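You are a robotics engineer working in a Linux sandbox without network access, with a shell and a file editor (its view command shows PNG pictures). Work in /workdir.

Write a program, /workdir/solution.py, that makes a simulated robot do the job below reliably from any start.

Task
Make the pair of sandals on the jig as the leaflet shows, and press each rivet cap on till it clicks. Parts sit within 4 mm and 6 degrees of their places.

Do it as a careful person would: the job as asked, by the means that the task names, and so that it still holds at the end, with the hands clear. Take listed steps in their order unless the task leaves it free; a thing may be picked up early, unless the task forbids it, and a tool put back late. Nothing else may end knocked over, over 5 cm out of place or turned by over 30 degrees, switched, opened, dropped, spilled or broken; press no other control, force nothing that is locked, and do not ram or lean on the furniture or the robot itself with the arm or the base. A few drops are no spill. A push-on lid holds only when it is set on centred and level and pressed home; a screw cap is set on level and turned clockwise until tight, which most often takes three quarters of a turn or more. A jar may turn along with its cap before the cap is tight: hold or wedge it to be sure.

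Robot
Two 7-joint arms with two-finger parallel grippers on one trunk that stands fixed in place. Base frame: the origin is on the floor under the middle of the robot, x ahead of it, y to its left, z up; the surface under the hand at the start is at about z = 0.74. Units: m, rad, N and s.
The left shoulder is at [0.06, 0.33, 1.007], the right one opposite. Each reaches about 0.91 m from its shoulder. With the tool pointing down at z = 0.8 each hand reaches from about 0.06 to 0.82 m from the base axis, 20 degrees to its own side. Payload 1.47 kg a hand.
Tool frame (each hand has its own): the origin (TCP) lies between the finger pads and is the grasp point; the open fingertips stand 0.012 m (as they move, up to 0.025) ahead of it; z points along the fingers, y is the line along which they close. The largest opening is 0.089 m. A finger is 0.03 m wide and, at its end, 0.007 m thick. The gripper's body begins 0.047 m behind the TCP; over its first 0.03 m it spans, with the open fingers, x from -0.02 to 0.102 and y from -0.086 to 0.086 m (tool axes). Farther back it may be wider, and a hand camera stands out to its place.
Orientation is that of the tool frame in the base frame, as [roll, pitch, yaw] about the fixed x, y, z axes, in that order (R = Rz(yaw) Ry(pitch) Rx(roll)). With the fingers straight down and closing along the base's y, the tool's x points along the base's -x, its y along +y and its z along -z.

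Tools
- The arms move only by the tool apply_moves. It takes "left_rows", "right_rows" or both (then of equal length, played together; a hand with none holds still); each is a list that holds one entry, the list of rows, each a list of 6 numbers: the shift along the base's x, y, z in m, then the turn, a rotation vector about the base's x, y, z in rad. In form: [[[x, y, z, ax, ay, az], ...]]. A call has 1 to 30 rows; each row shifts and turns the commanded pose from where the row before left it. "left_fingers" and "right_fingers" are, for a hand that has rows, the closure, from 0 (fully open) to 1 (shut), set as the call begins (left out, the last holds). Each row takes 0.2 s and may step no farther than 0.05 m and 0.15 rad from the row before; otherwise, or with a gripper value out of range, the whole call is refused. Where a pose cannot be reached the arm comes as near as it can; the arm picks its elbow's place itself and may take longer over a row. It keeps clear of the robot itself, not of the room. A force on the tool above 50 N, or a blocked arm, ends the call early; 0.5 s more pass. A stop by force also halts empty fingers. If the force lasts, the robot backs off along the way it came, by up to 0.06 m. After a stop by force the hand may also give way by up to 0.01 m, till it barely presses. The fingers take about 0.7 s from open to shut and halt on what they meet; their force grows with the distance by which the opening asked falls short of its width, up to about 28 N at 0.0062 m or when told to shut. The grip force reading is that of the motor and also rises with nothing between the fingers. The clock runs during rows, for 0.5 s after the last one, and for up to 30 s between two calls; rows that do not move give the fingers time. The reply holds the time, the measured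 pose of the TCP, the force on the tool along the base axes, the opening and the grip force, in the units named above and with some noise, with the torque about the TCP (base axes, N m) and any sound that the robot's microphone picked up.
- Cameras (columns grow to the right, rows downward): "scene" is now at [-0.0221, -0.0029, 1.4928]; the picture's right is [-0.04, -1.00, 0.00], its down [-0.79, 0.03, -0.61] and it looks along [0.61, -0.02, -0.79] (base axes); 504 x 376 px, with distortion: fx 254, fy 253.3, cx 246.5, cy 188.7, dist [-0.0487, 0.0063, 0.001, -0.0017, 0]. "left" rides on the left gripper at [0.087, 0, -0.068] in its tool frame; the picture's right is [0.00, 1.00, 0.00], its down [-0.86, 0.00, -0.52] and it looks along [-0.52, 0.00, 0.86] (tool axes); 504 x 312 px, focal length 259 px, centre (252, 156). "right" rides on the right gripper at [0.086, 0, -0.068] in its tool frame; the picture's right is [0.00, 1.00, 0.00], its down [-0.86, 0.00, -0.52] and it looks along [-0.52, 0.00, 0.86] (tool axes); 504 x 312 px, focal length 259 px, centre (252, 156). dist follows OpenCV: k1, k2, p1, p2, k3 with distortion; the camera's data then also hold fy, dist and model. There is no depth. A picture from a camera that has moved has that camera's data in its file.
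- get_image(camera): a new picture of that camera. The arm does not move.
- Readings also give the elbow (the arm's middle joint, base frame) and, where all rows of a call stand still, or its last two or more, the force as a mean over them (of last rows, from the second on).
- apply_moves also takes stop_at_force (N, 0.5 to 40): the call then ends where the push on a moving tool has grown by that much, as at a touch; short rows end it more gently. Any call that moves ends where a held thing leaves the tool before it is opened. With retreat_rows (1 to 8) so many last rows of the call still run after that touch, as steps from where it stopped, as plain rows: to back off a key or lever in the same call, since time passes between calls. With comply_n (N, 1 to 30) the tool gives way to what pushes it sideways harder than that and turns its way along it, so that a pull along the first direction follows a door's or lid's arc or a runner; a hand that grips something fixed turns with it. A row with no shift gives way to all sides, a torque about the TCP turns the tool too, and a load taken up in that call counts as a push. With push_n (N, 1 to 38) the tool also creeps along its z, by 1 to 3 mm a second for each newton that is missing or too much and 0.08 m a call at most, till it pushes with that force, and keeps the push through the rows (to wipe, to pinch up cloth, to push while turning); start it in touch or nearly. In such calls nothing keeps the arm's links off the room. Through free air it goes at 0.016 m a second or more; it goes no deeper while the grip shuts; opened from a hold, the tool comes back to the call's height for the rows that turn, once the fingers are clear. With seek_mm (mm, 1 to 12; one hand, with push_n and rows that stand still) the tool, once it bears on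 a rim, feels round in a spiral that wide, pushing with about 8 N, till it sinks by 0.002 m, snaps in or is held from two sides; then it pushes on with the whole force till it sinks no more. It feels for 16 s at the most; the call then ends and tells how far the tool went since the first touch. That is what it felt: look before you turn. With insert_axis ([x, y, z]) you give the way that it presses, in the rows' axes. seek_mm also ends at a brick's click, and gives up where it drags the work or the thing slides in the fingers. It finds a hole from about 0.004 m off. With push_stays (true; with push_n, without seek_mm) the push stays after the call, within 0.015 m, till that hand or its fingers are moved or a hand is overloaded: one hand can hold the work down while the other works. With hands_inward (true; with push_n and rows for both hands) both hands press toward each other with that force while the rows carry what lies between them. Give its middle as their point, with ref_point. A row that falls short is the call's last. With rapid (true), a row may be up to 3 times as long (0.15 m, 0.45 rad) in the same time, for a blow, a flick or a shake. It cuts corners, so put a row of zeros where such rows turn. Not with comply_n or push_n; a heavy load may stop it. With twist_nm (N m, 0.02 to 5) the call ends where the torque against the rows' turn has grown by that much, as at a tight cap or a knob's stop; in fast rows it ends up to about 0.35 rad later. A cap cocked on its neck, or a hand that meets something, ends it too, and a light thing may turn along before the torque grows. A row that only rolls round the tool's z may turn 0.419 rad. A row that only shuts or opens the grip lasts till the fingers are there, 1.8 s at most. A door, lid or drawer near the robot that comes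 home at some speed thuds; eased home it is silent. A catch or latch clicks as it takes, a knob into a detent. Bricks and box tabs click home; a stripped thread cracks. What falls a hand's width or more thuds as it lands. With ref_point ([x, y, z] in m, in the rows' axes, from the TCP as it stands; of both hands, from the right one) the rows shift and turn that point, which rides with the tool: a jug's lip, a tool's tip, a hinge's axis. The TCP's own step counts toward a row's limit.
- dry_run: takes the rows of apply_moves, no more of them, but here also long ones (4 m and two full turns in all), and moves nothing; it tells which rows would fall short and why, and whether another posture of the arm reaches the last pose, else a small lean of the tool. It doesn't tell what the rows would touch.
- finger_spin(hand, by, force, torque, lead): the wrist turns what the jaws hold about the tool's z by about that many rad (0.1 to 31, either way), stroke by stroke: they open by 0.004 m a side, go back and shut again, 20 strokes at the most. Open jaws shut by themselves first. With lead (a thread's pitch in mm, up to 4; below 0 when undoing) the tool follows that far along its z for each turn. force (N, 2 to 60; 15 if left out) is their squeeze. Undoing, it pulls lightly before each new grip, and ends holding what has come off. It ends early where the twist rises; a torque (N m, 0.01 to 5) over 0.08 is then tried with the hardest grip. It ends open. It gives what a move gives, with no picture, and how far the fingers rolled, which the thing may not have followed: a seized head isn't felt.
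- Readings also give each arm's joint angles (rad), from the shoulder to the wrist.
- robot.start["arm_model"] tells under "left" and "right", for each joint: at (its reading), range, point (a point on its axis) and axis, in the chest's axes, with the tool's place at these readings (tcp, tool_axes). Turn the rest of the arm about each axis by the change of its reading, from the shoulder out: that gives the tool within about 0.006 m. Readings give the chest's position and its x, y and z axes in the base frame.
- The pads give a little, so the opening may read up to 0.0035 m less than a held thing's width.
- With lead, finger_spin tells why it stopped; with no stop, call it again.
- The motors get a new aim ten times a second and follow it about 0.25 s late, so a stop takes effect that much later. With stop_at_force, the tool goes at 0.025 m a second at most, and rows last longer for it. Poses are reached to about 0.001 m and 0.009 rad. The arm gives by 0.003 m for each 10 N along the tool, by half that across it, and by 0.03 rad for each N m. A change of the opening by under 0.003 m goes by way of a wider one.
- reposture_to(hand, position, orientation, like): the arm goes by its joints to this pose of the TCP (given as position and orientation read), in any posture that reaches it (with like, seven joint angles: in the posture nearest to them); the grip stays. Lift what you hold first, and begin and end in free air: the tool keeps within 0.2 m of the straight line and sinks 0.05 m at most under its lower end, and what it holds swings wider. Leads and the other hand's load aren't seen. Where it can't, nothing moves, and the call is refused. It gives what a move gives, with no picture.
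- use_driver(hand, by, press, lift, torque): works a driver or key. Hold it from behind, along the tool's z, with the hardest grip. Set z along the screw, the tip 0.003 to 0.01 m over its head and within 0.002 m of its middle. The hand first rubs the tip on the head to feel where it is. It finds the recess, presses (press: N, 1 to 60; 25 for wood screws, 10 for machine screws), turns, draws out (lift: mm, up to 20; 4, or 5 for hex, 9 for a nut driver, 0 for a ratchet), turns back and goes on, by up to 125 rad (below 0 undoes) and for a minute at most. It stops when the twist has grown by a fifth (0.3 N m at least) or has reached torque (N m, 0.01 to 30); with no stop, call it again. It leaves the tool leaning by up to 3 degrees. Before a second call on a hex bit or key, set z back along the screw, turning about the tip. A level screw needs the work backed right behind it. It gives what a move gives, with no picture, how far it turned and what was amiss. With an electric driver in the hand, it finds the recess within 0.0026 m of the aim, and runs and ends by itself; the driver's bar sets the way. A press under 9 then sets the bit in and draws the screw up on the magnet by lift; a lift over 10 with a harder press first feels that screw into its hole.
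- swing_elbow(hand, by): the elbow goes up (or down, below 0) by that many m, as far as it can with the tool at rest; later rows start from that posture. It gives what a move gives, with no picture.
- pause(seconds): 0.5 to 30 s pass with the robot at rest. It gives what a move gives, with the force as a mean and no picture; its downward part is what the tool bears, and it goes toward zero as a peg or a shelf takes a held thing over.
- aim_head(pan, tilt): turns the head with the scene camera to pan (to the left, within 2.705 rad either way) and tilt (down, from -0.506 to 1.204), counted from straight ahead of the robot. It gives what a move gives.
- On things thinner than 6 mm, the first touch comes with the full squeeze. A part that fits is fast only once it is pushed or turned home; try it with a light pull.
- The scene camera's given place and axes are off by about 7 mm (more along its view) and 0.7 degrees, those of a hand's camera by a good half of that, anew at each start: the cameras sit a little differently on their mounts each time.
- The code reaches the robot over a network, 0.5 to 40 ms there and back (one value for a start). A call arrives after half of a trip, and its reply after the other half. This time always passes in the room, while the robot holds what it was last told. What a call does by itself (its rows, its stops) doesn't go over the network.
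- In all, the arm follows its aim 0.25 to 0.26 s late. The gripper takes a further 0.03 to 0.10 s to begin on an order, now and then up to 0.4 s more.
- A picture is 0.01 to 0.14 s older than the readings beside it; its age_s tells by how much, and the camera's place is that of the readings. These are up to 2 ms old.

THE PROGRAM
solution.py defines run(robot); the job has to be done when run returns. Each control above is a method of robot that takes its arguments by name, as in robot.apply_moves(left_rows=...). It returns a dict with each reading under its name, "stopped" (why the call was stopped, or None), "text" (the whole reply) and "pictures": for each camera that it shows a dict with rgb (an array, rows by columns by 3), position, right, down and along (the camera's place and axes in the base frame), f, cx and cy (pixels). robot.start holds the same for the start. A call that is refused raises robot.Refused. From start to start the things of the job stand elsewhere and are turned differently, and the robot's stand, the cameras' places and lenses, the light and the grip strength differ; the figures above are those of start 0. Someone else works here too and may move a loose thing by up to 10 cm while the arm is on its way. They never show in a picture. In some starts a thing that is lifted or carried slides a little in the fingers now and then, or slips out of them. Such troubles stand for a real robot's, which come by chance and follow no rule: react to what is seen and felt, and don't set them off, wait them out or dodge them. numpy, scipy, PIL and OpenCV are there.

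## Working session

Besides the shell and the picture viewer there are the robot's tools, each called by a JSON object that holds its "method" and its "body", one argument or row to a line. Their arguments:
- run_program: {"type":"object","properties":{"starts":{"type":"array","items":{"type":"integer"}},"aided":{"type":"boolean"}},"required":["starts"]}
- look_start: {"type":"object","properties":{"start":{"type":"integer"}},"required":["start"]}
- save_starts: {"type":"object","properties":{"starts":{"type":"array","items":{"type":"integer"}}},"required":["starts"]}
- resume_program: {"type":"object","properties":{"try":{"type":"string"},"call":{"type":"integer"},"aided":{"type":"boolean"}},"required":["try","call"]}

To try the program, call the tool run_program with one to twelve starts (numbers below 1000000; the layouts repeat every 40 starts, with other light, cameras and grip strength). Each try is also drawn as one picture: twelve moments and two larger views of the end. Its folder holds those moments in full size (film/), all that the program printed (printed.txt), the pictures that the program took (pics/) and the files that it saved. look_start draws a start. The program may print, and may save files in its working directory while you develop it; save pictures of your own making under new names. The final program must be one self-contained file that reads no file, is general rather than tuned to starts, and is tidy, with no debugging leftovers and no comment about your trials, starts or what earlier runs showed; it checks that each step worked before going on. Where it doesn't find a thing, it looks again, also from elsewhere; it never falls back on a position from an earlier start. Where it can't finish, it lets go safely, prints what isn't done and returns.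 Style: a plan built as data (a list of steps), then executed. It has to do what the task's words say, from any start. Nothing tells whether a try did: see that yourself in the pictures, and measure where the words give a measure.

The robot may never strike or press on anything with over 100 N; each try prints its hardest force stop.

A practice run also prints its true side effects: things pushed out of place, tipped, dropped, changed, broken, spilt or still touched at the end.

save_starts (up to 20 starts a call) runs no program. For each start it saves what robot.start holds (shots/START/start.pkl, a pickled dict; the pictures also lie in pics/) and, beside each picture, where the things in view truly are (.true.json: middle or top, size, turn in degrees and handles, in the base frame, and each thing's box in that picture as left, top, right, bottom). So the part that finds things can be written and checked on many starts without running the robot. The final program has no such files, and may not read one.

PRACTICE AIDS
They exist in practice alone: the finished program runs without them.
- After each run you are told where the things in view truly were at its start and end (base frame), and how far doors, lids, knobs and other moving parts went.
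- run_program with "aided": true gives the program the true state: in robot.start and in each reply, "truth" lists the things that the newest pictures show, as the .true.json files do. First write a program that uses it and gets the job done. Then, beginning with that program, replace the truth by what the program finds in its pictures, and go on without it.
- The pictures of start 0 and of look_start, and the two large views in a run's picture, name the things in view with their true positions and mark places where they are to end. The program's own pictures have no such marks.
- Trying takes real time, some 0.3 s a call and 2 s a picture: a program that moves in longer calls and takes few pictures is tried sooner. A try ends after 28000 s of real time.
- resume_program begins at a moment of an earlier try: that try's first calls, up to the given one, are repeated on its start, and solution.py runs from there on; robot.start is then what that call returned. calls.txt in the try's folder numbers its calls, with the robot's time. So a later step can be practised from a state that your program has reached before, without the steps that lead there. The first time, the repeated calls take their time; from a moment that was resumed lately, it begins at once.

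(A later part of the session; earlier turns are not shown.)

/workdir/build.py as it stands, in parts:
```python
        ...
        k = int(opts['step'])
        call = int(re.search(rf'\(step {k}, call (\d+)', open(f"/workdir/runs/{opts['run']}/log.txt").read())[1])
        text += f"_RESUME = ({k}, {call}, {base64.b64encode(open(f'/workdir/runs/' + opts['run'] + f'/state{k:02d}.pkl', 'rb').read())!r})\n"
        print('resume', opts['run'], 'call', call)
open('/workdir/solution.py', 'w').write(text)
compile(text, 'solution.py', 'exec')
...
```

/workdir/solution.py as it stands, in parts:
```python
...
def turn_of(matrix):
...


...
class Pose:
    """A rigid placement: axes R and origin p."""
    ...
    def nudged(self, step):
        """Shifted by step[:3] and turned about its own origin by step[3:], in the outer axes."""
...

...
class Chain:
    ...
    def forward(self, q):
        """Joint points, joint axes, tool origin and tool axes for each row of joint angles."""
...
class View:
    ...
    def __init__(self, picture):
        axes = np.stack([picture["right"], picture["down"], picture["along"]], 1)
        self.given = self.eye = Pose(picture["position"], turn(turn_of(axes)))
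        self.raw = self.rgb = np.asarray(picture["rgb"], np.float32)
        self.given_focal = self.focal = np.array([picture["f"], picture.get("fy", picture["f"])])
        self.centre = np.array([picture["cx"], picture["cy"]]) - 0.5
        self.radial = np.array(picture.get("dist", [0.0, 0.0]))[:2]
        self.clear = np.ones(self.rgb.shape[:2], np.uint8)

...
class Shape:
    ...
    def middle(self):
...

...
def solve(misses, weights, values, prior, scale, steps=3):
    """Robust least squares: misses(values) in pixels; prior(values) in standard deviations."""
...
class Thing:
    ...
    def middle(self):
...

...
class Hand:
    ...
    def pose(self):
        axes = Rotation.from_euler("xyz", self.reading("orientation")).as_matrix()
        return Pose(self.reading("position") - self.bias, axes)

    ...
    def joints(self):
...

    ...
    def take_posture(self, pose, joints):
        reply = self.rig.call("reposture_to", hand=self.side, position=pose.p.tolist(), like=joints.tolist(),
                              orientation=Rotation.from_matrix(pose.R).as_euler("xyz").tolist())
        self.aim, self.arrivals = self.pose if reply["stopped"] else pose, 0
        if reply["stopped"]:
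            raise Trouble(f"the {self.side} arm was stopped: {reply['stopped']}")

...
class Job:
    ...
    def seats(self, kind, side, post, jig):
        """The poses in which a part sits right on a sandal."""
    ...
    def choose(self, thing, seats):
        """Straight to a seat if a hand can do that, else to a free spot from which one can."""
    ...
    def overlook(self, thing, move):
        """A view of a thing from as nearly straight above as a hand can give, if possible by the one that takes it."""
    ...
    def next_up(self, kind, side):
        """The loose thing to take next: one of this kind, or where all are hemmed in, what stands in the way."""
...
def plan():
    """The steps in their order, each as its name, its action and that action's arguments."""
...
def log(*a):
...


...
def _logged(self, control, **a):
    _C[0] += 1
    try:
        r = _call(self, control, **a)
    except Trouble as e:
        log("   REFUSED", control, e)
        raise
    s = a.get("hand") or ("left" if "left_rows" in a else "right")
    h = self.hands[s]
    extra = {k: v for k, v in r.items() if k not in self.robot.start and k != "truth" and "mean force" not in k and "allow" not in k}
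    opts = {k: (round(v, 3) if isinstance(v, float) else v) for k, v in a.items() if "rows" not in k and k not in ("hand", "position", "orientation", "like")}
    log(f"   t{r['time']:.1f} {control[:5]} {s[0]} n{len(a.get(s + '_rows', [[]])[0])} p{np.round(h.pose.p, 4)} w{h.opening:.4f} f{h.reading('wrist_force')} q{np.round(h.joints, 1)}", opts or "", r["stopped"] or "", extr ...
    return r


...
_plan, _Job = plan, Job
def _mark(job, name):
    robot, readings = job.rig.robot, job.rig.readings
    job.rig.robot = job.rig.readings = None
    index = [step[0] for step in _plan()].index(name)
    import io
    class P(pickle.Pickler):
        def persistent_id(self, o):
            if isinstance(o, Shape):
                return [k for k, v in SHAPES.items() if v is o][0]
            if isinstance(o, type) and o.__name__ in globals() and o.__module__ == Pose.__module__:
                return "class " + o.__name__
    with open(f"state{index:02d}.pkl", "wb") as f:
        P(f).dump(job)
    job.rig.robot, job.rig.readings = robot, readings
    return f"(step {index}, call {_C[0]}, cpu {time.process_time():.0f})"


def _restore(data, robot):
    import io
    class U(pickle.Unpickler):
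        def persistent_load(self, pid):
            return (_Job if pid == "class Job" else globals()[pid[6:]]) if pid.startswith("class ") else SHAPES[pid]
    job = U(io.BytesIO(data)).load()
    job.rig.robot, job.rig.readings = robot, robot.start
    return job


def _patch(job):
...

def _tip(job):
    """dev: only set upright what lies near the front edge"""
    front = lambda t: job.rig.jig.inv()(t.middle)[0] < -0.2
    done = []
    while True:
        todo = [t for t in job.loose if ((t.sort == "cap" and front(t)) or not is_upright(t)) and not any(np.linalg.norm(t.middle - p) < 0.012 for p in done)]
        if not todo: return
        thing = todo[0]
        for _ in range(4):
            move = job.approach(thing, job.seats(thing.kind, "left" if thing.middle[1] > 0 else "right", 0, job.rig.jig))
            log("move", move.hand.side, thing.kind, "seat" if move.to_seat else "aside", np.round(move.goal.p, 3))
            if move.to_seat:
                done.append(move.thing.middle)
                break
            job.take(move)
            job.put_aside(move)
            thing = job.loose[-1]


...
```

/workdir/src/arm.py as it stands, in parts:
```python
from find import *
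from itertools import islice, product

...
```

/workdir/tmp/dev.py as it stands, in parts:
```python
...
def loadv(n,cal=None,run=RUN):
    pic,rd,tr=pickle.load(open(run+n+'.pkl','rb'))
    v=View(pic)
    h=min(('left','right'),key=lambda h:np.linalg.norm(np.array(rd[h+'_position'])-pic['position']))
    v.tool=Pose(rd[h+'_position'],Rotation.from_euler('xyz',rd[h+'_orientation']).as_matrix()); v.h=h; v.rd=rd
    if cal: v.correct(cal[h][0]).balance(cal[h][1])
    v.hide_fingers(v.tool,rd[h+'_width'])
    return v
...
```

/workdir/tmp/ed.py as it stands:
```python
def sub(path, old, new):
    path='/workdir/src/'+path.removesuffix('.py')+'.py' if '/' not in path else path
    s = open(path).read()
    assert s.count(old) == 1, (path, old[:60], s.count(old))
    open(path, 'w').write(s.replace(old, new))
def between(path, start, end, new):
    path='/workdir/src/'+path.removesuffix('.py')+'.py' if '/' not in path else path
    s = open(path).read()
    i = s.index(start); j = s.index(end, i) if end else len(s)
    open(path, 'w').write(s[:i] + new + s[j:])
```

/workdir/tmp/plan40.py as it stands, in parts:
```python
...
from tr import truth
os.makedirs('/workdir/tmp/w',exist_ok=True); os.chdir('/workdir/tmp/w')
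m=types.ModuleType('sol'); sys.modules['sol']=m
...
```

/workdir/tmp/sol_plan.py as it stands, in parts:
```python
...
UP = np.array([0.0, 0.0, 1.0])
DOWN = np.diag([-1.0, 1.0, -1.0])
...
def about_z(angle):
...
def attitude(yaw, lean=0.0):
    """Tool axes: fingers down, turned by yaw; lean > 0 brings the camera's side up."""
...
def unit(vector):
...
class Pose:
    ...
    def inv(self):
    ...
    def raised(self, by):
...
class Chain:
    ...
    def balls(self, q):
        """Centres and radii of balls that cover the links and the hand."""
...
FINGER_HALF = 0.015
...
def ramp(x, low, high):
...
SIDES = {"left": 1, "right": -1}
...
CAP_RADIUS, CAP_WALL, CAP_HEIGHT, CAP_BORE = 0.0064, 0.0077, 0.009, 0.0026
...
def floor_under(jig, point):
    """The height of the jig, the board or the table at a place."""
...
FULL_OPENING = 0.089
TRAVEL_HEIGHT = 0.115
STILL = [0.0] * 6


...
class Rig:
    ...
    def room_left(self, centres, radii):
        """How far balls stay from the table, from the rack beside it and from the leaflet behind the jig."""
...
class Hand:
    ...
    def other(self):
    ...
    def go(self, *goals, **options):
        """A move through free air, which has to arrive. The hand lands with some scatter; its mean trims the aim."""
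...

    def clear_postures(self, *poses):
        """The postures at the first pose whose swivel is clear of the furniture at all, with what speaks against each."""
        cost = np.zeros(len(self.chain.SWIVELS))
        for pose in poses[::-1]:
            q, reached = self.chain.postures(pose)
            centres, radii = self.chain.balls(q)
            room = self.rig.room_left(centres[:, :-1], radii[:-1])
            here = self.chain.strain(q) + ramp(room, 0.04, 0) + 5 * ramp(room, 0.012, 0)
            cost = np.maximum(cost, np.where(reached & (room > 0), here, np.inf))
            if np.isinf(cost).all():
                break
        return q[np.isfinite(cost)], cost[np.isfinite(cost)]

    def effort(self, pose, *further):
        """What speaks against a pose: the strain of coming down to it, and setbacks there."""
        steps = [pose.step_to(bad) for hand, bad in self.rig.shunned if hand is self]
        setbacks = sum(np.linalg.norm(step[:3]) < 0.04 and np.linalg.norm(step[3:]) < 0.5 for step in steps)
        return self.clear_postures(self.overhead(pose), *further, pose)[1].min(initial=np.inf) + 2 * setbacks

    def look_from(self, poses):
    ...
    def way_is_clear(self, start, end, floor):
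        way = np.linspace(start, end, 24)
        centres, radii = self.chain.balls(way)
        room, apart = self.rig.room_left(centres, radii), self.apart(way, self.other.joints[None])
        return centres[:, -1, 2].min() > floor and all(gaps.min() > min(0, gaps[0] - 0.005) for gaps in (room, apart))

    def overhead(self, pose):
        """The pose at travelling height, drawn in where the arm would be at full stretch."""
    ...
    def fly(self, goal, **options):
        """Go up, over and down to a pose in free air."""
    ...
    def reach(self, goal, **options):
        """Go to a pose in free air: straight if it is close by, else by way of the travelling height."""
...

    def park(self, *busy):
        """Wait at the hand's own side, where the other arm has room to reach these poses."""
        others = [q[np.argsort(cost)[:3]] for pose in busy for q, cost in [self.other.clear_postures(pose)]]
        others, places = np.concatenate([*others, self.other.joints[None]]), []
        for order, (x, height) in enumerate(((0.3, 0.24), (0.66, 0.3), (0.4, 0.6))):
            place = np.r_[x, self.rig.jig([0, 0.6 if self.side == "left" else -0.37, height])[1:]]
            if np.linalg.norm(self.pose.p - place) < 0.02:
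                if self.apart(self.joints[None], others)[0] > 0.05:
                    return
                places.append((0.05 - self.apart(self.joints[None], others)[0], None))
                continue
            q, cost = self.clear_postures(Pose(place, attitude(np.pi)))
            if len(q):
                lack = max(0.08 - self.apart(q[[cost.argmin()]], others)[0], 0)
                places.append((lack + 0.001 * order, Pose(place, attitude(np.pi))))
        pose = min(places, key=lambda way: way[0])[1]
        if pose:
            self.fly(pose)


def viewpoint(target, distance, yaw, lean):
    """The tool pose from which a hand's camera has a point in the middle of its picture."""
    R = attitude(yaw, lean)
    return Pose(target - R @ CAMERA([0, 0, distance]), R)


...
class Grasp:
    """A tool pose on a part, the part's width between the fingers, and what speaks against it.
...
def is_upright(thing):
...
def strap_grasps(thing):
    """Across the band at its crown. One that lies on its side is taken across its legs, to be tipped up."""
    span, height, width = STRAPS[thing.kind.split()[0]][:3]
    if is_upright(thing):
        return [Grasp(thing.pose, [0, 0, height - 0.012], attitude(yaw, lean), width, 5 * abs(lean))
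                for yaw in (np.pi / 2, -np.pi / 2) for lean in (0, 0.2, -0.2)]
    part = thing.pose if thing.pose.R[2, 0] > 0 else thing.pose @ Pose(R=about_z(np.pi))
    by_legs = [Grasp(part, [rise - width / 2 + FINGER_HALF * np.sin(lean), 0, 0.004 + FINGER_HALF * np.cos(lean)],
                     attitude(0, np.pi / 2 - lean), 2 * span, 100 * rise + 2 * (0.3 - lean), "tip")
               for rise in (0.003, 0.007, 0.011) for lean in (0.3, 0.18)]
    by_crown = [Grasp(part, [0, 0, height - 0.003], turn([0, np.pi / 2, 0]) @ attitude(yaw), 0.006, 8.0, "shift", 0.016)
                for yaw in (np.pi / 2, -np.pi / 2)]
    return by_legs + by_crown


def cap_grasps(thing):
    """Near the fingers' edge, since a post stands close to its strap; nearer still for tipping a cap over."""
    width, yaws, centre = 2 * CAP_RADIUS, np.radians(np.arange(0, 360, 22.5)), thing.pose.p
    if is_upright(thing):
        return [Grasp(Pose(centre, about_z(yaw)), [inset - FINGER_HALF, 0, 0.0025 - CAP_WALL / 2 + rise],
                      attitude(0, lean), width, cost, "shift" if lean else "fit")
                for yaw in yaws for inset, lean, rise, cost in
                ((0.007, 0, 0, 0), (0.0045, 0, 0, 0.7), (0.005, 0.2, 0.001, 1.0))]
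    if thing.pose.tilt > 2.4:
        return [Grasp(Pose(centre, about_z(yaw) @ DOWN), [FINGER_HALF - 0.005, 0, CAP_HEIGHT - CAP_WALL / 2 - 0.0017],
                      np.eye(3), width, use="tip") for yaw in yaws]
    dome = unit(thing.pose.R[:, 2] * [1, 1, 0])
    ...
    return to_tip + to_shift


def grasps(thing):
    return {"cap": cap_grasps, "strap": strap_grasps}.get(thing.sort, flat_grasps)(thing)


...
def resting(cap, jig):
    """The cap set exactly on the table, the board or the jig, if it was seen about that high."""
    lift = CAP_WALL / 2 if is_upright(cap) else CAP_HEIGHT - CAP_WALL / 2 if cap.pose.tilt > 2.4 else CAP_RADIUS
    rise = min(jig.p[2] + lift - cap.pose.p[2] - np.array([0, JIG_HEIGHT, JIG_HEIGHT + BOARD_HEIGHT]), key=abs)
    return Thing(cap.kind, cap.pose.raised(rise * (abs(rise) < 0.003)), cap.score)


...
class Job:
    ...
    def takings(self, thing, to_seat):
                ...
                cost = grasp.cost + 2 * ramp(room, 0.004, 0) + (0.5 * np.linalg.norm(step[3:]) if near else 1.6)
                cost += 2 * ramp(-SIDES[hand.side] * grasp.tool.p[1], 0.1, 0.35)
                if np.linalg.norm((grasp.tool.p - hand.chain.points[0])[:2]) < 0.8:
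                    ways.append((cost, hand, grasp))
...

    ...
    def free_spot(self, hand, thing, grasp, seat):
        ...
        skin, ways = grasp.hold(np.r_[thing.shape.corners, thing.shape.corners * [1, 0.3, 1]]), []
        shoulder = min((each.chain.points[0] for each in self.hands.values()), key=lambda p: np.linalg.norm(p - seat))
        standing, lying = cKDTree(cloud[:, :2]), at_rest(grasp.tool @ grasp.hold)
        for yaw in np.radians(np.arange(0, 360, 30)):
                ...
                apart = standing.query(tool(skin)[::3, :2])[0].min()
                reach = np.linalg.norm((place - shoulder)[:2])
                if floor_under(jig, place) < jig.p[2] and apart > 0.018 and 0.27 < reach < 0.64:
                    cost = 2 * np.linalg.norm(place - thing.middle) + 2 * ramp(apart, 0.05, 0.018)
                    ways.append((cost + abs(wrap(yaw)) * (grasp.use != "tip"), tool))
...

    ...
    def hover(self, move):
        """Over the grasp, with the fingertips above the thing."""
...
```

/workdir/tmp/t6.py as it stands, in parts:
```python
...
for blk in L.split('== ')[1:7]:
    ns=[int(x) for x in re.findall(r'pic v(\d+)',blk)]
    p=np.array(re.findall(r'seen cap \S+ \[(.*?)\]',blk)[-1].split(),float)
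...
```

```bash
cd /workdir && cat > tmp/e.py <<'E'
from ed import *
sub('devtail','''        log("   REFUSED", control, e)
''','''        log("   REFUSED", control, a.get("hand"), np.round(a.get("position", 0), 3), np.round(a.get("orientation", 0), 2), np.round(a.get("like", 0), 1), str(e)[25:90])
''')
sub('devtail','''    job.rig.robot = job.rig.readings = None
    index = [step[0] for step in _plan()].index(name)
''','''    job.rig.robot, job.rig.readings = None, {k: v for k, v in readings.items() if k not in ("pictures", "truth", "text")}
    index = [step[0] for step in _plan()].index(name) if isinstance(name, str) else name
''')
sub('devtail','''    job.rig.robot, job.rig.readings = robot, robot.start
''','''    job.rig.robot, job.rig.readings = robot, robot.start or job.rig.readings
''')
sub('devtail','''def _tip(job):''','''_recover, _T = Job.recover, [50]


def _recover_logged(job):
    log("   state", _T[0], _mark(job, _T[0]).replace("step", "at"))
    _T[0] += 1
    _recover(job)


Job.recover = _recover_logged


def _tip(job):''')
E
python3 tmp/e.py; python3 build.py grip,job dev; cat > tmp/st.py <<'E'
import sys,pickle,glob,os,io,types,builtins,time,re
import numpy as np
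from scipy.spatial.transform import Rotation
def load(run,step):
    """the current solution.py's code with a run's saved state"""
    d=glob.glob('/workdir/runs/'+run+'*')[0]
    os.makedirs('/workdir/tmp/w',exist_ok=True); os.chdir('/workdir/tmp/w')
    m=types.ModuleType('sol'); sys.modules['sol']=m
    exec(compile(open('/workdir/solution.py').read(),'/workdir/solution.py','exec'),m.__dict__)
    m.log=lambda *a:None
    job=m._restore(open(d+f'/state{step:02d}.pkl','rb').read(),types.SimpleNamespace(start=None))
    m._patch(job)
    if job.rig.readings is None:
        L=open(d+'/log.txt').read(); pre=L[:L.index(f'(step {step},')]
        ns=re.findall(r'pic v(\d+)',pre)
        rd=job.rig.readings=dict(pickle.load(open(d+f'/v{ns[-1] if ns else "000"}.pkl','rb'))[1])
        for s,h in job.hands.items():
            q=np.array(re.findall(rf' {s[0]} n\d+ p.* q\[([^]]*)\]',pre)[-1].split(),float)
            put(job,h,h.aim,q,True)
    return m,job
def put(job,h,pose,q,snap=False):
    m=sys.modules['sol']
    for _ in range(12):
        pts,ax,p,R=h.chain.forward(q[None]); e=np.r_[pose.p-p[0],0.3*m.turn_of(pose.R@R[0].T)]
        J=np.concatenate([np.cross(ax[0],p[0]-pts[0]),0.3*ax[0]],1)
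        q=q+J@np.linalg.solve(J.T@J+1e-4*np.eye(6),e)
    rd=job.rig.readings; rd[h.side+'_joint angles']=q; rd[h.side+'_position']=pose.p+h.bias
    rd[h.side+'_orientation']=Rotation.from_matrix(pose.R).as_euler('xyz'); rd['stopped']=None
class Pic(Exception): pass
def fake(m,job,say=print):
    """moves are only pretended; the first picture ends it"""
    def call(control,**a):
        h=job.hands[a.get('hand') or ('left' if 'left_rows' in a else 'right')]
        if control=='reposture_to':
            put(job,h,m.Pose(a['position'],Rotation.from_euler('xyz',a['orientation']).as_matrix()),np.array(a['like']))
            say('repos',h.side,np.round(a['position'],3),np.round(a['orientation'],2),np.round(a['like'],1))
        else:
            for r in a[h.side+'_rows'][0]: put(job,h,h.pose.nudged(np.array(r)),h.joints)
        return job.rig.readings
    def pic(c): raise Pic()
    job.rig.call,job.rig.picture=call,pic
E
cat > tmp/t2.py <<'E'
from st import *
for run,step in (('028_start56',11),('028_start54',16),('028_start54',13),('028_start54',17)):
    m,job=load(run,step); fake(m,job); print(run,step,job.rig.jig.p.round(3))
    st=m.plan()[step]; t=job.next_up(st[2],st[3]); print(t.kind,t.middle.round(3))
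    mv=job.choose(t,job.seats(t.kind,st[3],(list(st[4:])+[None])[0],job.rig.jig)); print('move',mv.hand.side,mv.grasp.tool.p.round(3),round(mv.grasp.tool.yaw,2),mv.to_seat)
    try: job.overlook(t,mv)
    except Pic: h=job.rig.heading[0]; print('looked',h.side,h.pose.p.round(3),'camera',(h.pose@m.CAMERA).p.round(3),h.joints.round(1))
    except m.Trouble as e: h,p=job.rig.heading; print(e,p.p.round(3),'camera',(p@m.CAMERA).p.round(3))
E
python3 tmp/t2.py
```

```text
1864 lines
028_start56 11 [0.44  0.056 0.769]
brown strap [0.246 0.289 0.769]
move right [0.242 0.288 0.805] 0.3 True
the right hand finds no clear way [0.218 0.273 0.84 ] camera [0.26  0.297 0.938]
028_start54 16 [ 0.44  -0.045  0.769]
cap [ 0.256 -0.279  0.752]
move left [ 0.264 -0.279  0.776] -0.0 True
repos right [ 0.3   -0.415  1.009] [ 3.14  0.   -0.  ] [-0.3 -0.8  0.   2.6 -0.   1.4 -0.3]
the left hand finds no clear way [ 0.222 -0.279  0.803] camera [ 0.27  -0.279  0.902]
028_start54 13 [ 0.44  -0.045  0.769]
cap [0.242 0.191 0.752]
move right [0.245 0.184 0.776] -1.18 True
repos left [0.3   0.555 1.01 ] [ 3.14  0.   -0.  ] [-0.5 -0.5 -0.2  2.4 -0.1  1.3 -0.7]
repos right [0.225 0.221 0.884] [ 3.14 -0.45 -1.05] [ 1.4  0.7  0.   1.2 -0.3  1.5  2.5]
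looked right [0.225 0.221 0.803] camera [0.249 0.179 0.901] [ 1.4  0.8 -0.   1.3 -0.3  1.4  2.5]
028_start54 17 [ 0.44  -0.045  0.769]
cap [ 0.256 -0.279  0.752]
move left [ 0.264 -0.279  0.776] -0.0 True
repos right [ 0.3   -0.415  1.009] [ 3.14  0.   -0.  ] [-0.3 -0.8  0.   2.6 -0.   1.4 -0.3]
the left hand finds no clear way [ 0.222 -0.279  0.803] camera [ 0.27  -0.279  0.902]
```

```bash
cd /workdir && f(){ awk -v s="step $2," 'index($0,s){f=1} f' runs/028_start$1/log.txt | grep -v "pic v\|bore\|$5zzz" | sed 's/ f\[[^]]*\]//' | cut -c1-${4:-190} | head -$3; }; ./L 028_start68 "held\|jig\|bore" | sed -n '/step 5,/,/step 6,/p' | cut -c1-130;  grep -B3 -A1 "TROUBLE.*out of reach" runs/028_start68/log.txt | grep -v "pic v" | sed 's/ f\[[^]]*\]//' | cut -c1-330; echo; f 59 19 22 150
```

```text
== right sole on the right sandal (step 5, call 86, cpu 32)
   seen right sole 0.94 [ 0.4993 -0.25    0.764 ] tilt 0  None
   seen right sole 0.55 [ 0.5109 -0.2621  0.7645] tilt 0  [0.96, 0.02]
   seen right sole 0.97 [ 0.5198 -0.2716  0.7639] tilt 0  None
   seen right sole 0.96 [ 0.5198 -0.2717  0.7641] tilt 0 confirmed [0.97, 0.95]
move right right sole seat [ 0.426 -0.106  0.793]
   inserted [0. 0.] [  0.3   0.3   1.4  -3.2 -10.8   3.9]
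   check right sole 0.45 [  0.7   0.8   1.9  24.4 -16.    5.2] high 3.9 0.74
TROUBLE the right sole does not sit right
   seen right sole 0.88 [ 0.4899 -0.1064  0.7823] tilt 1  None
   seen right sole 0.83 [ 0.49   -0.1063  0.7824] tilt 1 confirmed [0.9, 0.74]
move right right sole seat [ 0.426 -0.106  0.793]
   inserted [0. 0.] [ -0.4   0.8   1.4   3.9 -11.2  -3.4]
   check right sole 0.5 [ -0.2   1.    2.   25.6 -15.8  -0.5] high 4.0 0.81
TROUBLE the right sole does not sit right
   seen right sole 0.88 [ 0.4893 -0.1058  0.782 ] tilt 1  None
   seen right sole 0.85 [ 0.4892 -0.1058  0.7822] tilt 1 confirmed [0.9, 0.79]
move right right sole seat [ 0.426 -0.106  0.793]
   inserted [0. 0.] [ 0.1 -0.8 -0.  -2.2 -2.7 -4. ]
   check right sole 0.45 [ 0.2 -0.4 -0.5 -8.5 -2.5  1.4] high 0.0 0.75
   sandal [ -0.  -61.9  -4.5] 0.0014
== left footbed on the left sandal (step 6, call 163, cpu 51)
   t297.4 apply r n1 p[ 0.4251 -0.1074  0.8829] w0.0888 q[ 0.2 -0.   0.4  2.3 -0.   0.8  0.6]   
   t299.5 repos r n0 p[0.2789 0.3075 0.8833] w0.0888 q[ 1.3  0.6  0.   1.6 -0.5  0.7  1.1]   
   t300.2 apply r n3 p[0.278  0.3078 0.8732] w0.0888 q[ 1.3  0.6  0.   1.6 -0.5  0.7  1.2] {'right_fingers': 0.0}  {'right hand out of reach, approached as far as the arm can': 'row 1 (row 1: the arm would meet the other arm; short by 0.016 m and 0.0 rad)'}
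TROUBLE the right hand did not arrive: out of reach
   t300.9 apply r n1 p[0.2784 0.3072 0.883 ] w0.0888 q[ 1.3  0.6  0.   1.6 -0.5  0.7  1.1]   
--
== red strap on the right sandal (step 9, call 242, cpu 70)
   t344.9 repos r n0 p[0.2783 0.3079 0.8843] w0.0886 q[ 1.3  0.6  0.   1.6 -0.5  0.7  1.1]   
   t346.5 apply r n3 p[0.2792 0.3074 0.871 ] w0.0886 q[ 1.3  0.6  0.   1.6 -0.5  0.7  1.2] {'right_fingers': 0.0}  {'right hand out of reach, approached as far as the arm can': 'row 1 (row 1: the arm would meet the other arm; short by 0.013 m and 0.0 rad)'}
TROUBLE the right hand did not arrive: out of reach
   t347.9 apply r n1 p[0.2792 0.3068 0.885 ] w0.0886 q[ 1.3  0.6  0.   1.6 -0.5  0.7  1.1]   
--
      bore [0. 0. 1.] [array([], dtype=float64), array([-0.33])]
   seen cap 0.92 [ 0.2626 -0.3528  0.7438] tilt 0  None
   t744.7 apply l n6 p[ 0.2761 -0.3462  0.7962] w0.0402 q[ 1.2  1.1 -0.1  0.9  0.3  1.1 -1.6] {'left_fingers': 0.551}  {'left hand out of reach, approached as far as the arm can': 'row 3 (row 3: the arm would meet the other arm; short by 0.011 m and 0.122 rad)'}
TROUBLE the left hand did not arrive: out of reach
   t745.4 apply l n3 p[ 0.2761 -0.3449  0.7999] w0.0402 q[ 1.2  1.1 -0.1  0.9  0.3  1.1 -1.6]   {'left hand out of reach, approached as far as the arm can': 'row 1 (row 1: the arm would meet the other arm; short by 0.025 m and 0.0 rad)'}

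== cap 4 of the right sandal (step 19, call 488, cpu 276)
   t809.1 apply r n1 p[0.5579 0.0446 0.8816] w0.0250 q[ 0.7  0.6 -0.1  1.5  0.1  1.1 -1. ]   
   t812.4 repos r n0 p[ 0.3005 -0.3135  1.01  ] w0.0250 q[-0.2 -0.9  0.2  2.6  0.2  1.4 -0.1]   
   t813.3 apply r n2 p[ 0.3005 -0.3135  1.0099] w0.0250 q[-0.2 -0.9  0.2  2.6  0.2  1.4 -0.1]   
   t816.7 repos l n0 p[0.452  0.2376 0.8839] w0.0251 q[ 0.3 -0.2  0.   2.7 -0.7  0.5  1.4]   
   t817.9 apply l n3 p[0.4507 0.2373 0.806 ] w0.0889 q[ 0.2  0.   0.   2.6 -1.1  0.4  1.8] {'left_fingers': 0.0}  
   seen cap 0.77 [0.479  0.2572 0.7552] tilt 89  None
   t823.7 apply l n2 p[0.4531 0.2388 0.8862] w0.0889 q[ 0.3 -0.2  0.   2.6 -0.7  0.5  1.4]   
   t825.9 repos l n0 p[0.4907 0.2575 0.8832] w0.0889 q[ 0.3  0.  -0.2  2.3  0.   0.8  0.2]   
   t827.1 apply l n3 p[0.4918 0.2574 0.8073] w0.0399 q[ 0.3  0.2 -0.2  2.4  0.   0.6  0.1] {'left_fingers': 0.551}  
   seen cap 0.79 [0.4793 0.2574 0.7552] tilt 89 confirmed [0.94, 0.91]
move left cap aside [ 0.466 -0.152  0.772]
   t832.7 apply l n2 p[0.4897 0.2573 0.8063] w0.0250 q[ 0.3  0.2 -0.2  2.4  0.   0.6  0.1] {'left_fingers': 0.721}  
   t833.6 apply l n2 p[0.4892 0.2577 0.7963] w0.0250 q[ 0.3  0.2 -0.2  2.4  0.1  0.6  0.1]   
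   t835.3 apply l n6 p[0.4901 0.2576 0.7753] w0.0250 q[ 0.3  0.2 -0.1  2.4  0.1  0.5  0.1] {'stop_at_force': 6}  
   t837.0 apply l n4 p[0.49   0.2576 0.7752] w0.0128 q[ 0.3  0.2 -0.1  2.4  0.1  0.5  0.1] {'left_fingers': 1.0}  
   t838.1 apply l n3 p[0.4908 0.2577 0.7958] w0.0128 q[ 0.3  0.2 -0.2  2.4  0.1  0.6  0.1]   
   held cap 0.82 [-0.2 -0.1  0.   0.  -2.5 -0. ] [-10.9  -0.1  20.1]
   t839.3 apply l n3 p[0.491  0.259  0.8817] w0.0128 q[ 0.3  0.  -0.2  2.3  0.   0.8  0.2]   
TROUBLE the left hand finds no clear way
   t842.0 apply l n8 p[0.4892 0.2574 0.8167] w0.0128 q[ 0.3  0.1 -0.1  2.4  0.   0.6  0.1]   
   t842.9 apply l n2 p[0.4889 0.2574 0.7832] w0.0128 q[ 0.3  0.2 -0.1  2.4  0.1  0.5  0.1]   
```

```bash
cd /workdir && cat > tmp/e.py <<'E'
from ed import *
sub('arm','''    def clear_postures(self, *poses):''','''    def room(self, q):
        """How far each posture keeps the arm from the furniture, and wrist and hand from the two shoulders."""
        centres, radii = self.chain.balls(q)
        gaps = [self.rig.room_left(centres[:, :-1], radii[:-1])]
        for shoulder in (self.chain.points[1], self.other.chain.points[1]):
            away = np.maximum(centres[:, 5:] - shoulder, [-np.inf, -np.inf, 0])
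            gaps.append((np.linalg.norm(away, axis=-1) - radii[5:] - SHOULDER_RADIUS).min(1))
        return np.min(gaps, 0)

    def clear_postures(self, *poses):''')
sub('arm','''            centres, radii = self.chain.balls(q)
            room = self.rig.room_left(centres[:, :-1], radii[:-1])
            here =''','''            room = self.room(q)
            here =''')
sub('arm','TRAVEL_HEIGHT = 0.115\n','TRAVEL_HEIGHT = 0.115\nSHOULDER_RADIUS = 0.11\n')
sub('arm','''        """What speaks against a pose: the strain of coming down to it, and setbacks there."""''',
 '''        """What speaks against a pose: the strain of coming down to it, reaching across, and setbacks there."""''')
sub('arm','''        return self.clear_postures(self.overhead(pose), *further, pose)[1].min(initial=np.inf) + 2 * setbacks
''','''        strain = self.clear_postures(self.overhead(pose), *further, pose)[1].min(initial=np.inf)
        return strain + 4 * ramp(-SIDES[self.side] * pose.p[1], 0.16, 0.3) + 2 * setbacks
''')
sub('job','''                cost += 2 * ramp(-SIDES[hand.side] * grasp.tool.p[1], 0.1, 0.35)
''','')
sub('arm','''        centres, radii = self.chain.balls(way)
        room, apart = self.rig.room_left(centres, radii), self.apart(way, self.other.joints[None])
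        return centres[:, -1, 2].min() > floor and all(gaps.min() > min(0, gaps[0] - 0.005) for gaps in (room, apart))
''','''        tips = self.chain.balls(way)[0][:, -1]
        return tips[:, 2].min() > min(floor, tips[0, 2] - 0.003) and all(
            gaps.min() > min(0, gaps[0] - 0.005) for gaps in (self.room(way), self.apart(way, self.other.joints[None])))
''')
between('arm','    def park(self, *busy):','def viewpoint','''    def park(self, *busy):
        """Wait at the hand's own side, or high up, where the other arm has room to reach these poses."""
        others = [self.other.joints[None]]
        for pose in busy:
            for ends in permutations((pose, self.other.overhead(pose))):
                q, cost = self.other.clear_postures(*ends)
                others.append(q[np.argsort(cost)[:4]])
        aside = self.rig.jig.p[1] + (0.6 if self.side == "left" else -0.37)
        places = [Pose([x, aside, self.rig.jig.p[2] + height], attitude(np.pi)) for x, height in ((0.3, 0.24), (0.66, 0.3))]
        places.append(Pose([0.5, SIDES[self.side] * 0.32, 1.5], attitude(np.pi, 1.3)))
        ways = []
        for order, place in enumerate(places):
            there = np.linalg.norm(self.pose.p - place.p) < 0.02
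            q, cost = self.clear_postures(place)
            if len(q):
                gap = self.apart(self.joints[None] if there else q[[cost.argmin()]], np.concatenate(others))[0]
                ways.append((max(0.08 - gap, 0) + (-0.01 if there else 0.001 * order), there, place))
        _, there, place = min(ways, key=lambda way: way[0])
        if not there:
            self.fly(place)


''')
sub('arm','from itertools import islice, product','from itertools import islice, permutations, product')
between('grip','def cap_grasps(thing):','def grasps(thing):','''def cap_lift(cap):
    """How high the middle of a cap is over what it rests on."""
    return CAP_WALL / 2 if is_upright(cap) else CAP_HEIGHT - CAP_WALL / 2 if cap.pose.tilt > 2.4 else CAP_RADIUS


def cap_grasps(thing):
    """Near the fingers' edge, since a post stands close to its strap; nearer still for tipping or shifting a cap."""
    width, yaws, centre = 2 * CAP_RADIUS, np.radians(np.arange(0, 360, 22.5)), thing.pose.p
    if is_upright(thing):
        part = Pose(centre)
        best = [Grasp(Pose(centre, about_z(yaw)), [inset - FINGER_HALF, 0, 0.0025 - CAP_WALL / 2], DOWN, width, cost)
                for yaw in yaws for inset, cost in ((0.007, 0.0), (0.0045, 0.7))]
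    elif thing.pose.tilt > 2.4:
        part = Pose(centre, DOWN)
        best = [Grasp(Pose(centre, about_z(yaw) @ DOWN), [FINGER_HALF - 0.005, 0, cap_lift(thing) - 0.0017],
                      np.eye(3), width, use="tip") for yaw in yaws]
    else:
        dome = unit(thing.pose.R[:, 2] * [1, 1, 0])
        part = Pose(centre, np.c_[UP, np.cross(dome, UP), dome])
        best = [Grasp(part, [0.002 - CAP_RADIUS, 0, FINGER_HALF - 0.004], attitude(0, np.pi / 2), width, cost, "tip", play)
                for play, cost in ((0.012, 0.0), (0.007, 1.0))]
    for yaw, (inset, lean, cost) in product(yaws, ((0.006, 0, 8.0), (0.003, 0, 9.0), (0.003, 0.25, 8.5), (0.003, 0.5, 8.7))):
        corner = centre + about_z(yaw) @ [inset, 0, 0.0018 - cap_lift(thing)]
        axes = attitude(yaw, lean)
        best.append(Grasp(part, part.inv()(corner + FINGER_HALF * axes[:, 0]), part.R.T @ axes, 0.012, cost, "shift"))
    return best


''')
sub('grip','''    lift = CAP_WALL / 2 if is_upright(cap) else CAP_HEIGHT - CAP_WALL / 2 if cap.pose.tilt > 2.4 else CAP_RADIUS
    rise = min(jig.p[2] + lift - cap''','''    rise = min(jig.p[2] + cap_lift(cap) - cap''')
sub('grip','for lean in (0, 0.2, -0.2)]','for lean in (0, 0.2, -0.2, 0.45)]')
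sub('job','''        shoulder = min((each.chain.points[0] for each in self.hands.values()), key=lambda p: np.linalg.norm(p - seat))
''','''        shoulders = sorted((each.chain.points[0, :2] for each in self.hands.values()), key=lambda p: np.linalg.norm(p - seat[:2]))
        shoulders = shoulders if np.linalg.norm(shoulders[1] - seat[:2]) < 0.7 else shoulders[:1]
''')
sub('job','''                reach = np.linalg.norm((place - shoulder)[:2])
                if floor_under(jig, place) < jig.p[2] and apart > 0.018 and 0.27 < reach < 0.64:
''','''                handy = any(0.29 < np.linalg.norm(place[:2] - shoulder) < 0.62 for shoulder in shoulders)
                if floor_under(jig, place) < jig.p[2] and apart > 0.018 and handy:
''')
E
python3 tmp/e.py; python3 build.py grip,job dev; cat > tmp/t2.py <<'E'
from st import *
for run,step in (('028_start56',11),('028_start54',16),('028_start54',13),('028_start59',19),('028_start52',19),('028_start68',8),('028_start68',16),('028_start51',19)):
    m,job=load(run,step); fake(m,job); t0=time.time()
    st=m.plan()[step]; t=job.next_up(st[2],st[3]); print('==',run,step,job.rig.jig.p.round(3),t.kind,t.middle.round(3),round(t.pose.tilt,1))
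    mv=job.choose(t,job.seats(t.kind,st[3],(list(st[4:])+[None])[0],job.rig.jig))
    if not mv: print('NO MOVE'); continue
    print('move',mv.hand.side,mv.grasp.use,mv.grasp.cost,mv.grasp.tool.p.round(3),round(mv.grasp.tool.yaw,2),mv.to_seat,mv.goal.p.round(3),'eff',round(mv.hand.effort(mv.grasp.tool),1),round(mv.hand.effort(mv.goal),1),round(time.time()-t0))
    try:
        try: job.overlook(t,mv)
        except Pic: pass
        mv.hand.other.park(mv.grasp.tool,mv.goal); mv.hand.reach(job.hover(mv)); mv.hand.go(mv.grasp.tool); print('at grasp',mv.hand.joints.round(1)); mv.hand.fly(mv.goal.raised(0.05))
    except m.Trouble as e: h,p=job.rig.heading; print(e,p.p.round(3),'camera',(p@m.CAMERA).p.round(3))
E
python3 tmp/t2.py
```

```text
1883 lines
== 028_start56 11 [0.44  0.056 0.769] brown strap [0.246 0.289 0.769] 0.1
move left fit 2.25 [0.252 0.291 0.804] -2.84 True [ 0.409 -0.018  0.844] eff 1.5 0.0 1
repos right [ 0.3   -0.314  1.009] [ 3.14  0.   -0.  ] [-0.2 -0.9  0.2  2.6  0.2  1.4 -0.1]
repos left [0.274 0.305 0.884] [ 3.14 -0.45 -2.62] [ 0.3 -0.5 -0.4  2.7  0.   1.3 -2.6]
at grasp [ 0.4 -0.4 -0.4  2.9 -0.   0.9 -2.7]
repos left [ 0.409 -0.018  0.894] [-3.14 -0.45  1.58] [ 0.9  0.4  0.   1.7 -0.3  1.4  2.6]
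== 028_start54 16 [ 0.44  -0.045  0.769] cap [ 0.256 -0.279  0.752] 0.0
move left fit 0.0 [ 0.264 -0.279  0.776] -0.0 True [ 0.483 -0.056  0.818] eff 3.6 0.0 3
repos right [ 0.5  -0.32  1.5 ] [ 3.14 -1.3  -0.  ] [ 0.  -0.5  0.   1.7 -0.1  0.7  0.1]
repos left [ 0.256 -0.215  0.884] [ 3.14 -0.05 -1.57] [ 1.2  0.4  0.   1.8  0.   0.9 -0.4]
repos left [ 0.264 -0.279  0.884] [ 3.14  0.   -0.  ] [ 1.   0.7  0.4  1.3 -0.3  1.2  1.4]
at grasp [ 1.   0.8  0.4  1.4 -0.3  0.9  1.4]
repos left [ 0.483 -0.056  0.884] [ 3.14 -0.    1.57] [ 0.7  0.4  0.   1.7 -0.   1.   2.3]
== 028_start54 13 [ 0.44  -0.045  0.769] cap [0.242 0.191 0.752] 0.0
move right fit 0.0 [0.245 0.184 0.776] -1.18 True [ 0.482 -0.033  0.818] eff 0.7 0.0 5
repos left [0.3   0.555 1.009] [ 3.14  0.   -0.  ] [-0.5 -0.5 -0.2  2.4 -0.1  1.3 -0.7]
repos right [0.225 0.161 0.884] [ 3.14 -0.45  1.05] [ 1.4  0.1 -0.2  2.4 -0.3  0.2  0.5]
repos right [0.245 0.184 0.884] [ 3.14  0.   -1.18] [ 1.2  0.3  0.   1.9 -0.   1.   2.4]
at grasp [ 1.2  0.5 -0.   1.9 -0.   0.7  2.4]
repos right [ 0.482 -0.033  0.884] [-3.14  0.   -1.58] [0.6 0.2 0.  2.  0.  0.9 2.2]
== 028_start59 19 [0.59  0.055 0.769] cap [0.482 0.255 0.755] 1.6
move left tip 0.0 [0.493 0.255 0.775] 0.0 False [0.489 0.269 0.772] eff 0.0 2.0 6
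repos right [ 0.3   -0.315  1.009] [ 3.14  0.   -0.  ] [-0.2 -0.9  0.2  2.6  0.2  1.4 -0.1]
repos left [0.452 0.238 0.884] [ 3.14 -0.45  0.52] [ 0.3 -0.2  0.   2.7 -0.7  0.5  1.4]
repos left [0.493 0.255 0.884] [3.14 0.   0.  ] [ 0.2  0.   0.   2.3 -0.   0.8  0.2]
at grasp [ 0.2  0.2  0.   2.4 -0.   0.5  0.2]
repos left [0.491 0.262 0.954] [ 3.14  0.   -0.  ] [ 0.2 -0.1  0.   2.2 -0.   1.1  0.2]
repos left [0.489 0.269 0.884] [-3.14 -1.22 -2.09] [-0.4  0.6  0.2  1.7  0.7  1.8 -2.5]
== 028_start52 19 [0.59  0.054 0.769] cap [ 0.386 -0.223  0.746] 1.6
move right shift 9.0 [ 0.374 -0.223  0.767] 3.14 False [ 0.467 -0.146  0.776] eff 1.2 0.2 2
repos left [0.3   0.654 1.009] [ 3.14  0.   -0.  ] [-0.7 -0.3 -0.2  2.2 -0.1  1.2 -0.9]
repos right [ 0.416 -0.24   0.884] [ 3.14 -0.45  2.62] [ 0.1  0.1  0.   2.2  0.3  1.3 -2.7]
repos right [ 0.374 -0.223  0.884] [3.14 0.   3.14] [ 0.1 -0.4  0.2  2.6  0.1  0.8 -2.9]
at grasp [ 0.1  0.   0.2  2.7 -0.   0.4 -2.8]
repos right [ 0.467 -0.146  0.884] [3.14 0.   3.14] [ 0.2  0.   0.2  2.3 -0.   0.9 -2.7]
== 028_start68 8 [ 0.49  -0.045  0.769] red strap [0.307 0.324 0.76 ] 0.1
move left fit 1.0 [0.308 0.325 0.787] 0.3 True [0.533 0.012 0.828] eff 1.4 0.0 1
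repos right [ 0.3   -0.415  1.009] [ 3.14  0.   -0.  ] [-0.3 -0.8  0.   2.6  0.   1.4 -0.3]
repos left [0.323 0.295 0.884] [ 3.14 -0.45  2.09] [ 0.2 -0.3  0.2  2.6 -0.2  1.2  2.6]
repos left [0.308 0.325 0.884] [3.09 0.08 0.3 ] [-0.2 -0.7  0.2  2.8  0.2  1.   0.1]
at grasp [-0.2 -0.3  0.2  3.   0.3  0.6  0.1]
repos left [0.533 0.012 0.884] [-3.14  0.2  -1.57] [ 0.7  0.5  0.   1.6 -0.2  1.2 -0.8]
== 028_start68 16 [ 0.49  -0.045  0.769] cap [ 0.262 -0.354  0.744] 0.0
move right shift 8.7 [ 0.264 -0.353  0.771] -2.36 False [ 0.491 -0.363  0.78 ] eff 0.6 0.0 11
repos left [0.3   0.555 1.009] [ 3.14  0.   -0.  ] [-0.8 -0.5  0.   2.4  0.   1.3 -0.8]
repos right [ 0.28  -0.324  0.884] [-3.14 -0.45 -2.09] [ 0.1 -0.5  0.2  2.8 -0.2  1.2  2.5]
at grasp [-0.  -0.1  0.2  2.8 -0.4  0.9  2.8]
repos right [ 0.491 -0.363  0.884] [-3.14 -0.5  -2.36] [ 0.1  0.3  0.   2.  -0.3  1.3  2.6]
== 028_start51 19 [0.49  0.055 0.769] cap [ 0.281 -0.289  0.744] 0.0
move right shift 8.5 [ 0.276 -0.289  0.77 ] 3.14 False [ 0.374 -0.145  0.779] eff 2.7 0.3 2
repos right [ 0.299 -0.259  0.884] [-3.14 -0.45 -2.09] [ 0.1 -0.4  0.4  2.6 -0.1  1.2  2.6]
repos right [ 0.276 -0.289  0.884] [ 3.14 -0.25  3.14] [-1.  -1.1  1.   2.7  0.7  1.5  2.6]
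at grasp [-1.1 -0.9  1.5  2.8  1.   1.2  2.5]
repos right [ 0.374 -0.145  0.884] [ 3.14 -0.25  3.14] [ 0.3 -0.1  0.2  2.3  0.1  1.1 -2.8]
```

```bash
cd /workdir && ls && wc -l src/*.py solution.py && cat build.py
```

```text
L
S
build.py
pics
runs
shots
solution.py
src
src_ctx3
start0
tmp
   252 src/arm.py
   133 src/devtail.py
   253 src/find.py
   125 src/grip.py
   578 src/job.py
    57 src/job0.py
    22 src/job1.py
   136 src/kin.py
   132 src/parts.py
   275 src/see.py
  1883 solution.py
  3846 total
import re, sys
job = sys.argv[1] if len(sys.argv) > 1 else 'job'
dev = len(sys.argv) > 2 and sys.argv[2] == 'dev'
names = ['kin', 'see', 'parts', 'find', 'arm'] + job.split(',')
out, imports = [], []
for n in names:
    s = open(f'/workdir/src/{n}.py').read()
    s = re.sub(r'^from (kin|see|parts|find|arm|job\w*|bench|grip) import \*\n', '', s, flags=re.M)
    for m in re.findall(r'^(?:import|from) .*\n', s, flags=re.M):
        if m not in imports: imports.append(m)
    s = re.sub(r'^(?:import|from) .*\n', '', s, flags=re.M)
    if not dev:
        s = re.sub(r'^ *log\(.*\n', '', s, flags=re.M)
    out.append(s.strip('\n'))
its = sorted({n.strip() for i in imports if i.startswith('from itertools') for n in i.split('import')[1].split(',')})
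imports = [i for i in imports if not i.startswith('from itertools')] + ['from itertools import ' + ', '.join(its) + '\n']
std = sorted(i for i in imports if not re.search('cv2|numpy|scipy', i))
lib = sorted((i for i in imports if re.search('cv2|numpy|scipy', i)), key=lambda i: (i.startswith('from'), i))
try: head = open('/workdir/src/head.txt').read()
except FileNotFoundError: head = ''
text = head + ''.join(std) + ('\n' if std else '') + ''.join(lib) + '\n' + '\n\n\n'.join(out) + '\n'
if dev:
    text += open('/workdir/src/devtail.py').read()
    opts = dict(a.split('=', 1) for a in sys.argv[3:])
    if 'pre' in opts: text += f"_PRE = {opts['pre']!r}\n"
    if 'until' in opts: text += f"_UNTIL = {opts['until']}\n"
    if 'tip' in opts: text += '_TIP = True\n'
    if 'run' in opts:
        import base64
        k = int(opts['step'])
        call = int(re.search(rf'\(step {k}, call (\d+)', open(f"/workdir/runs/{opts['run']}/log.txt").read())[1])
        text += f"_RESUME = ({k}, {call}, {base64.b64encode(open(f'/workdir/runs/' + opts['run'] + f'/state{k:02d}.pkl', 'rb').read())!r})\n"
        print('resume', opts['run'], 'call', call)
open('/workdir/solution.py', 'w').write(text)
compile(text, 'solution.py', 'exec')
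print(len(text.splitlines()), 'lines')
```

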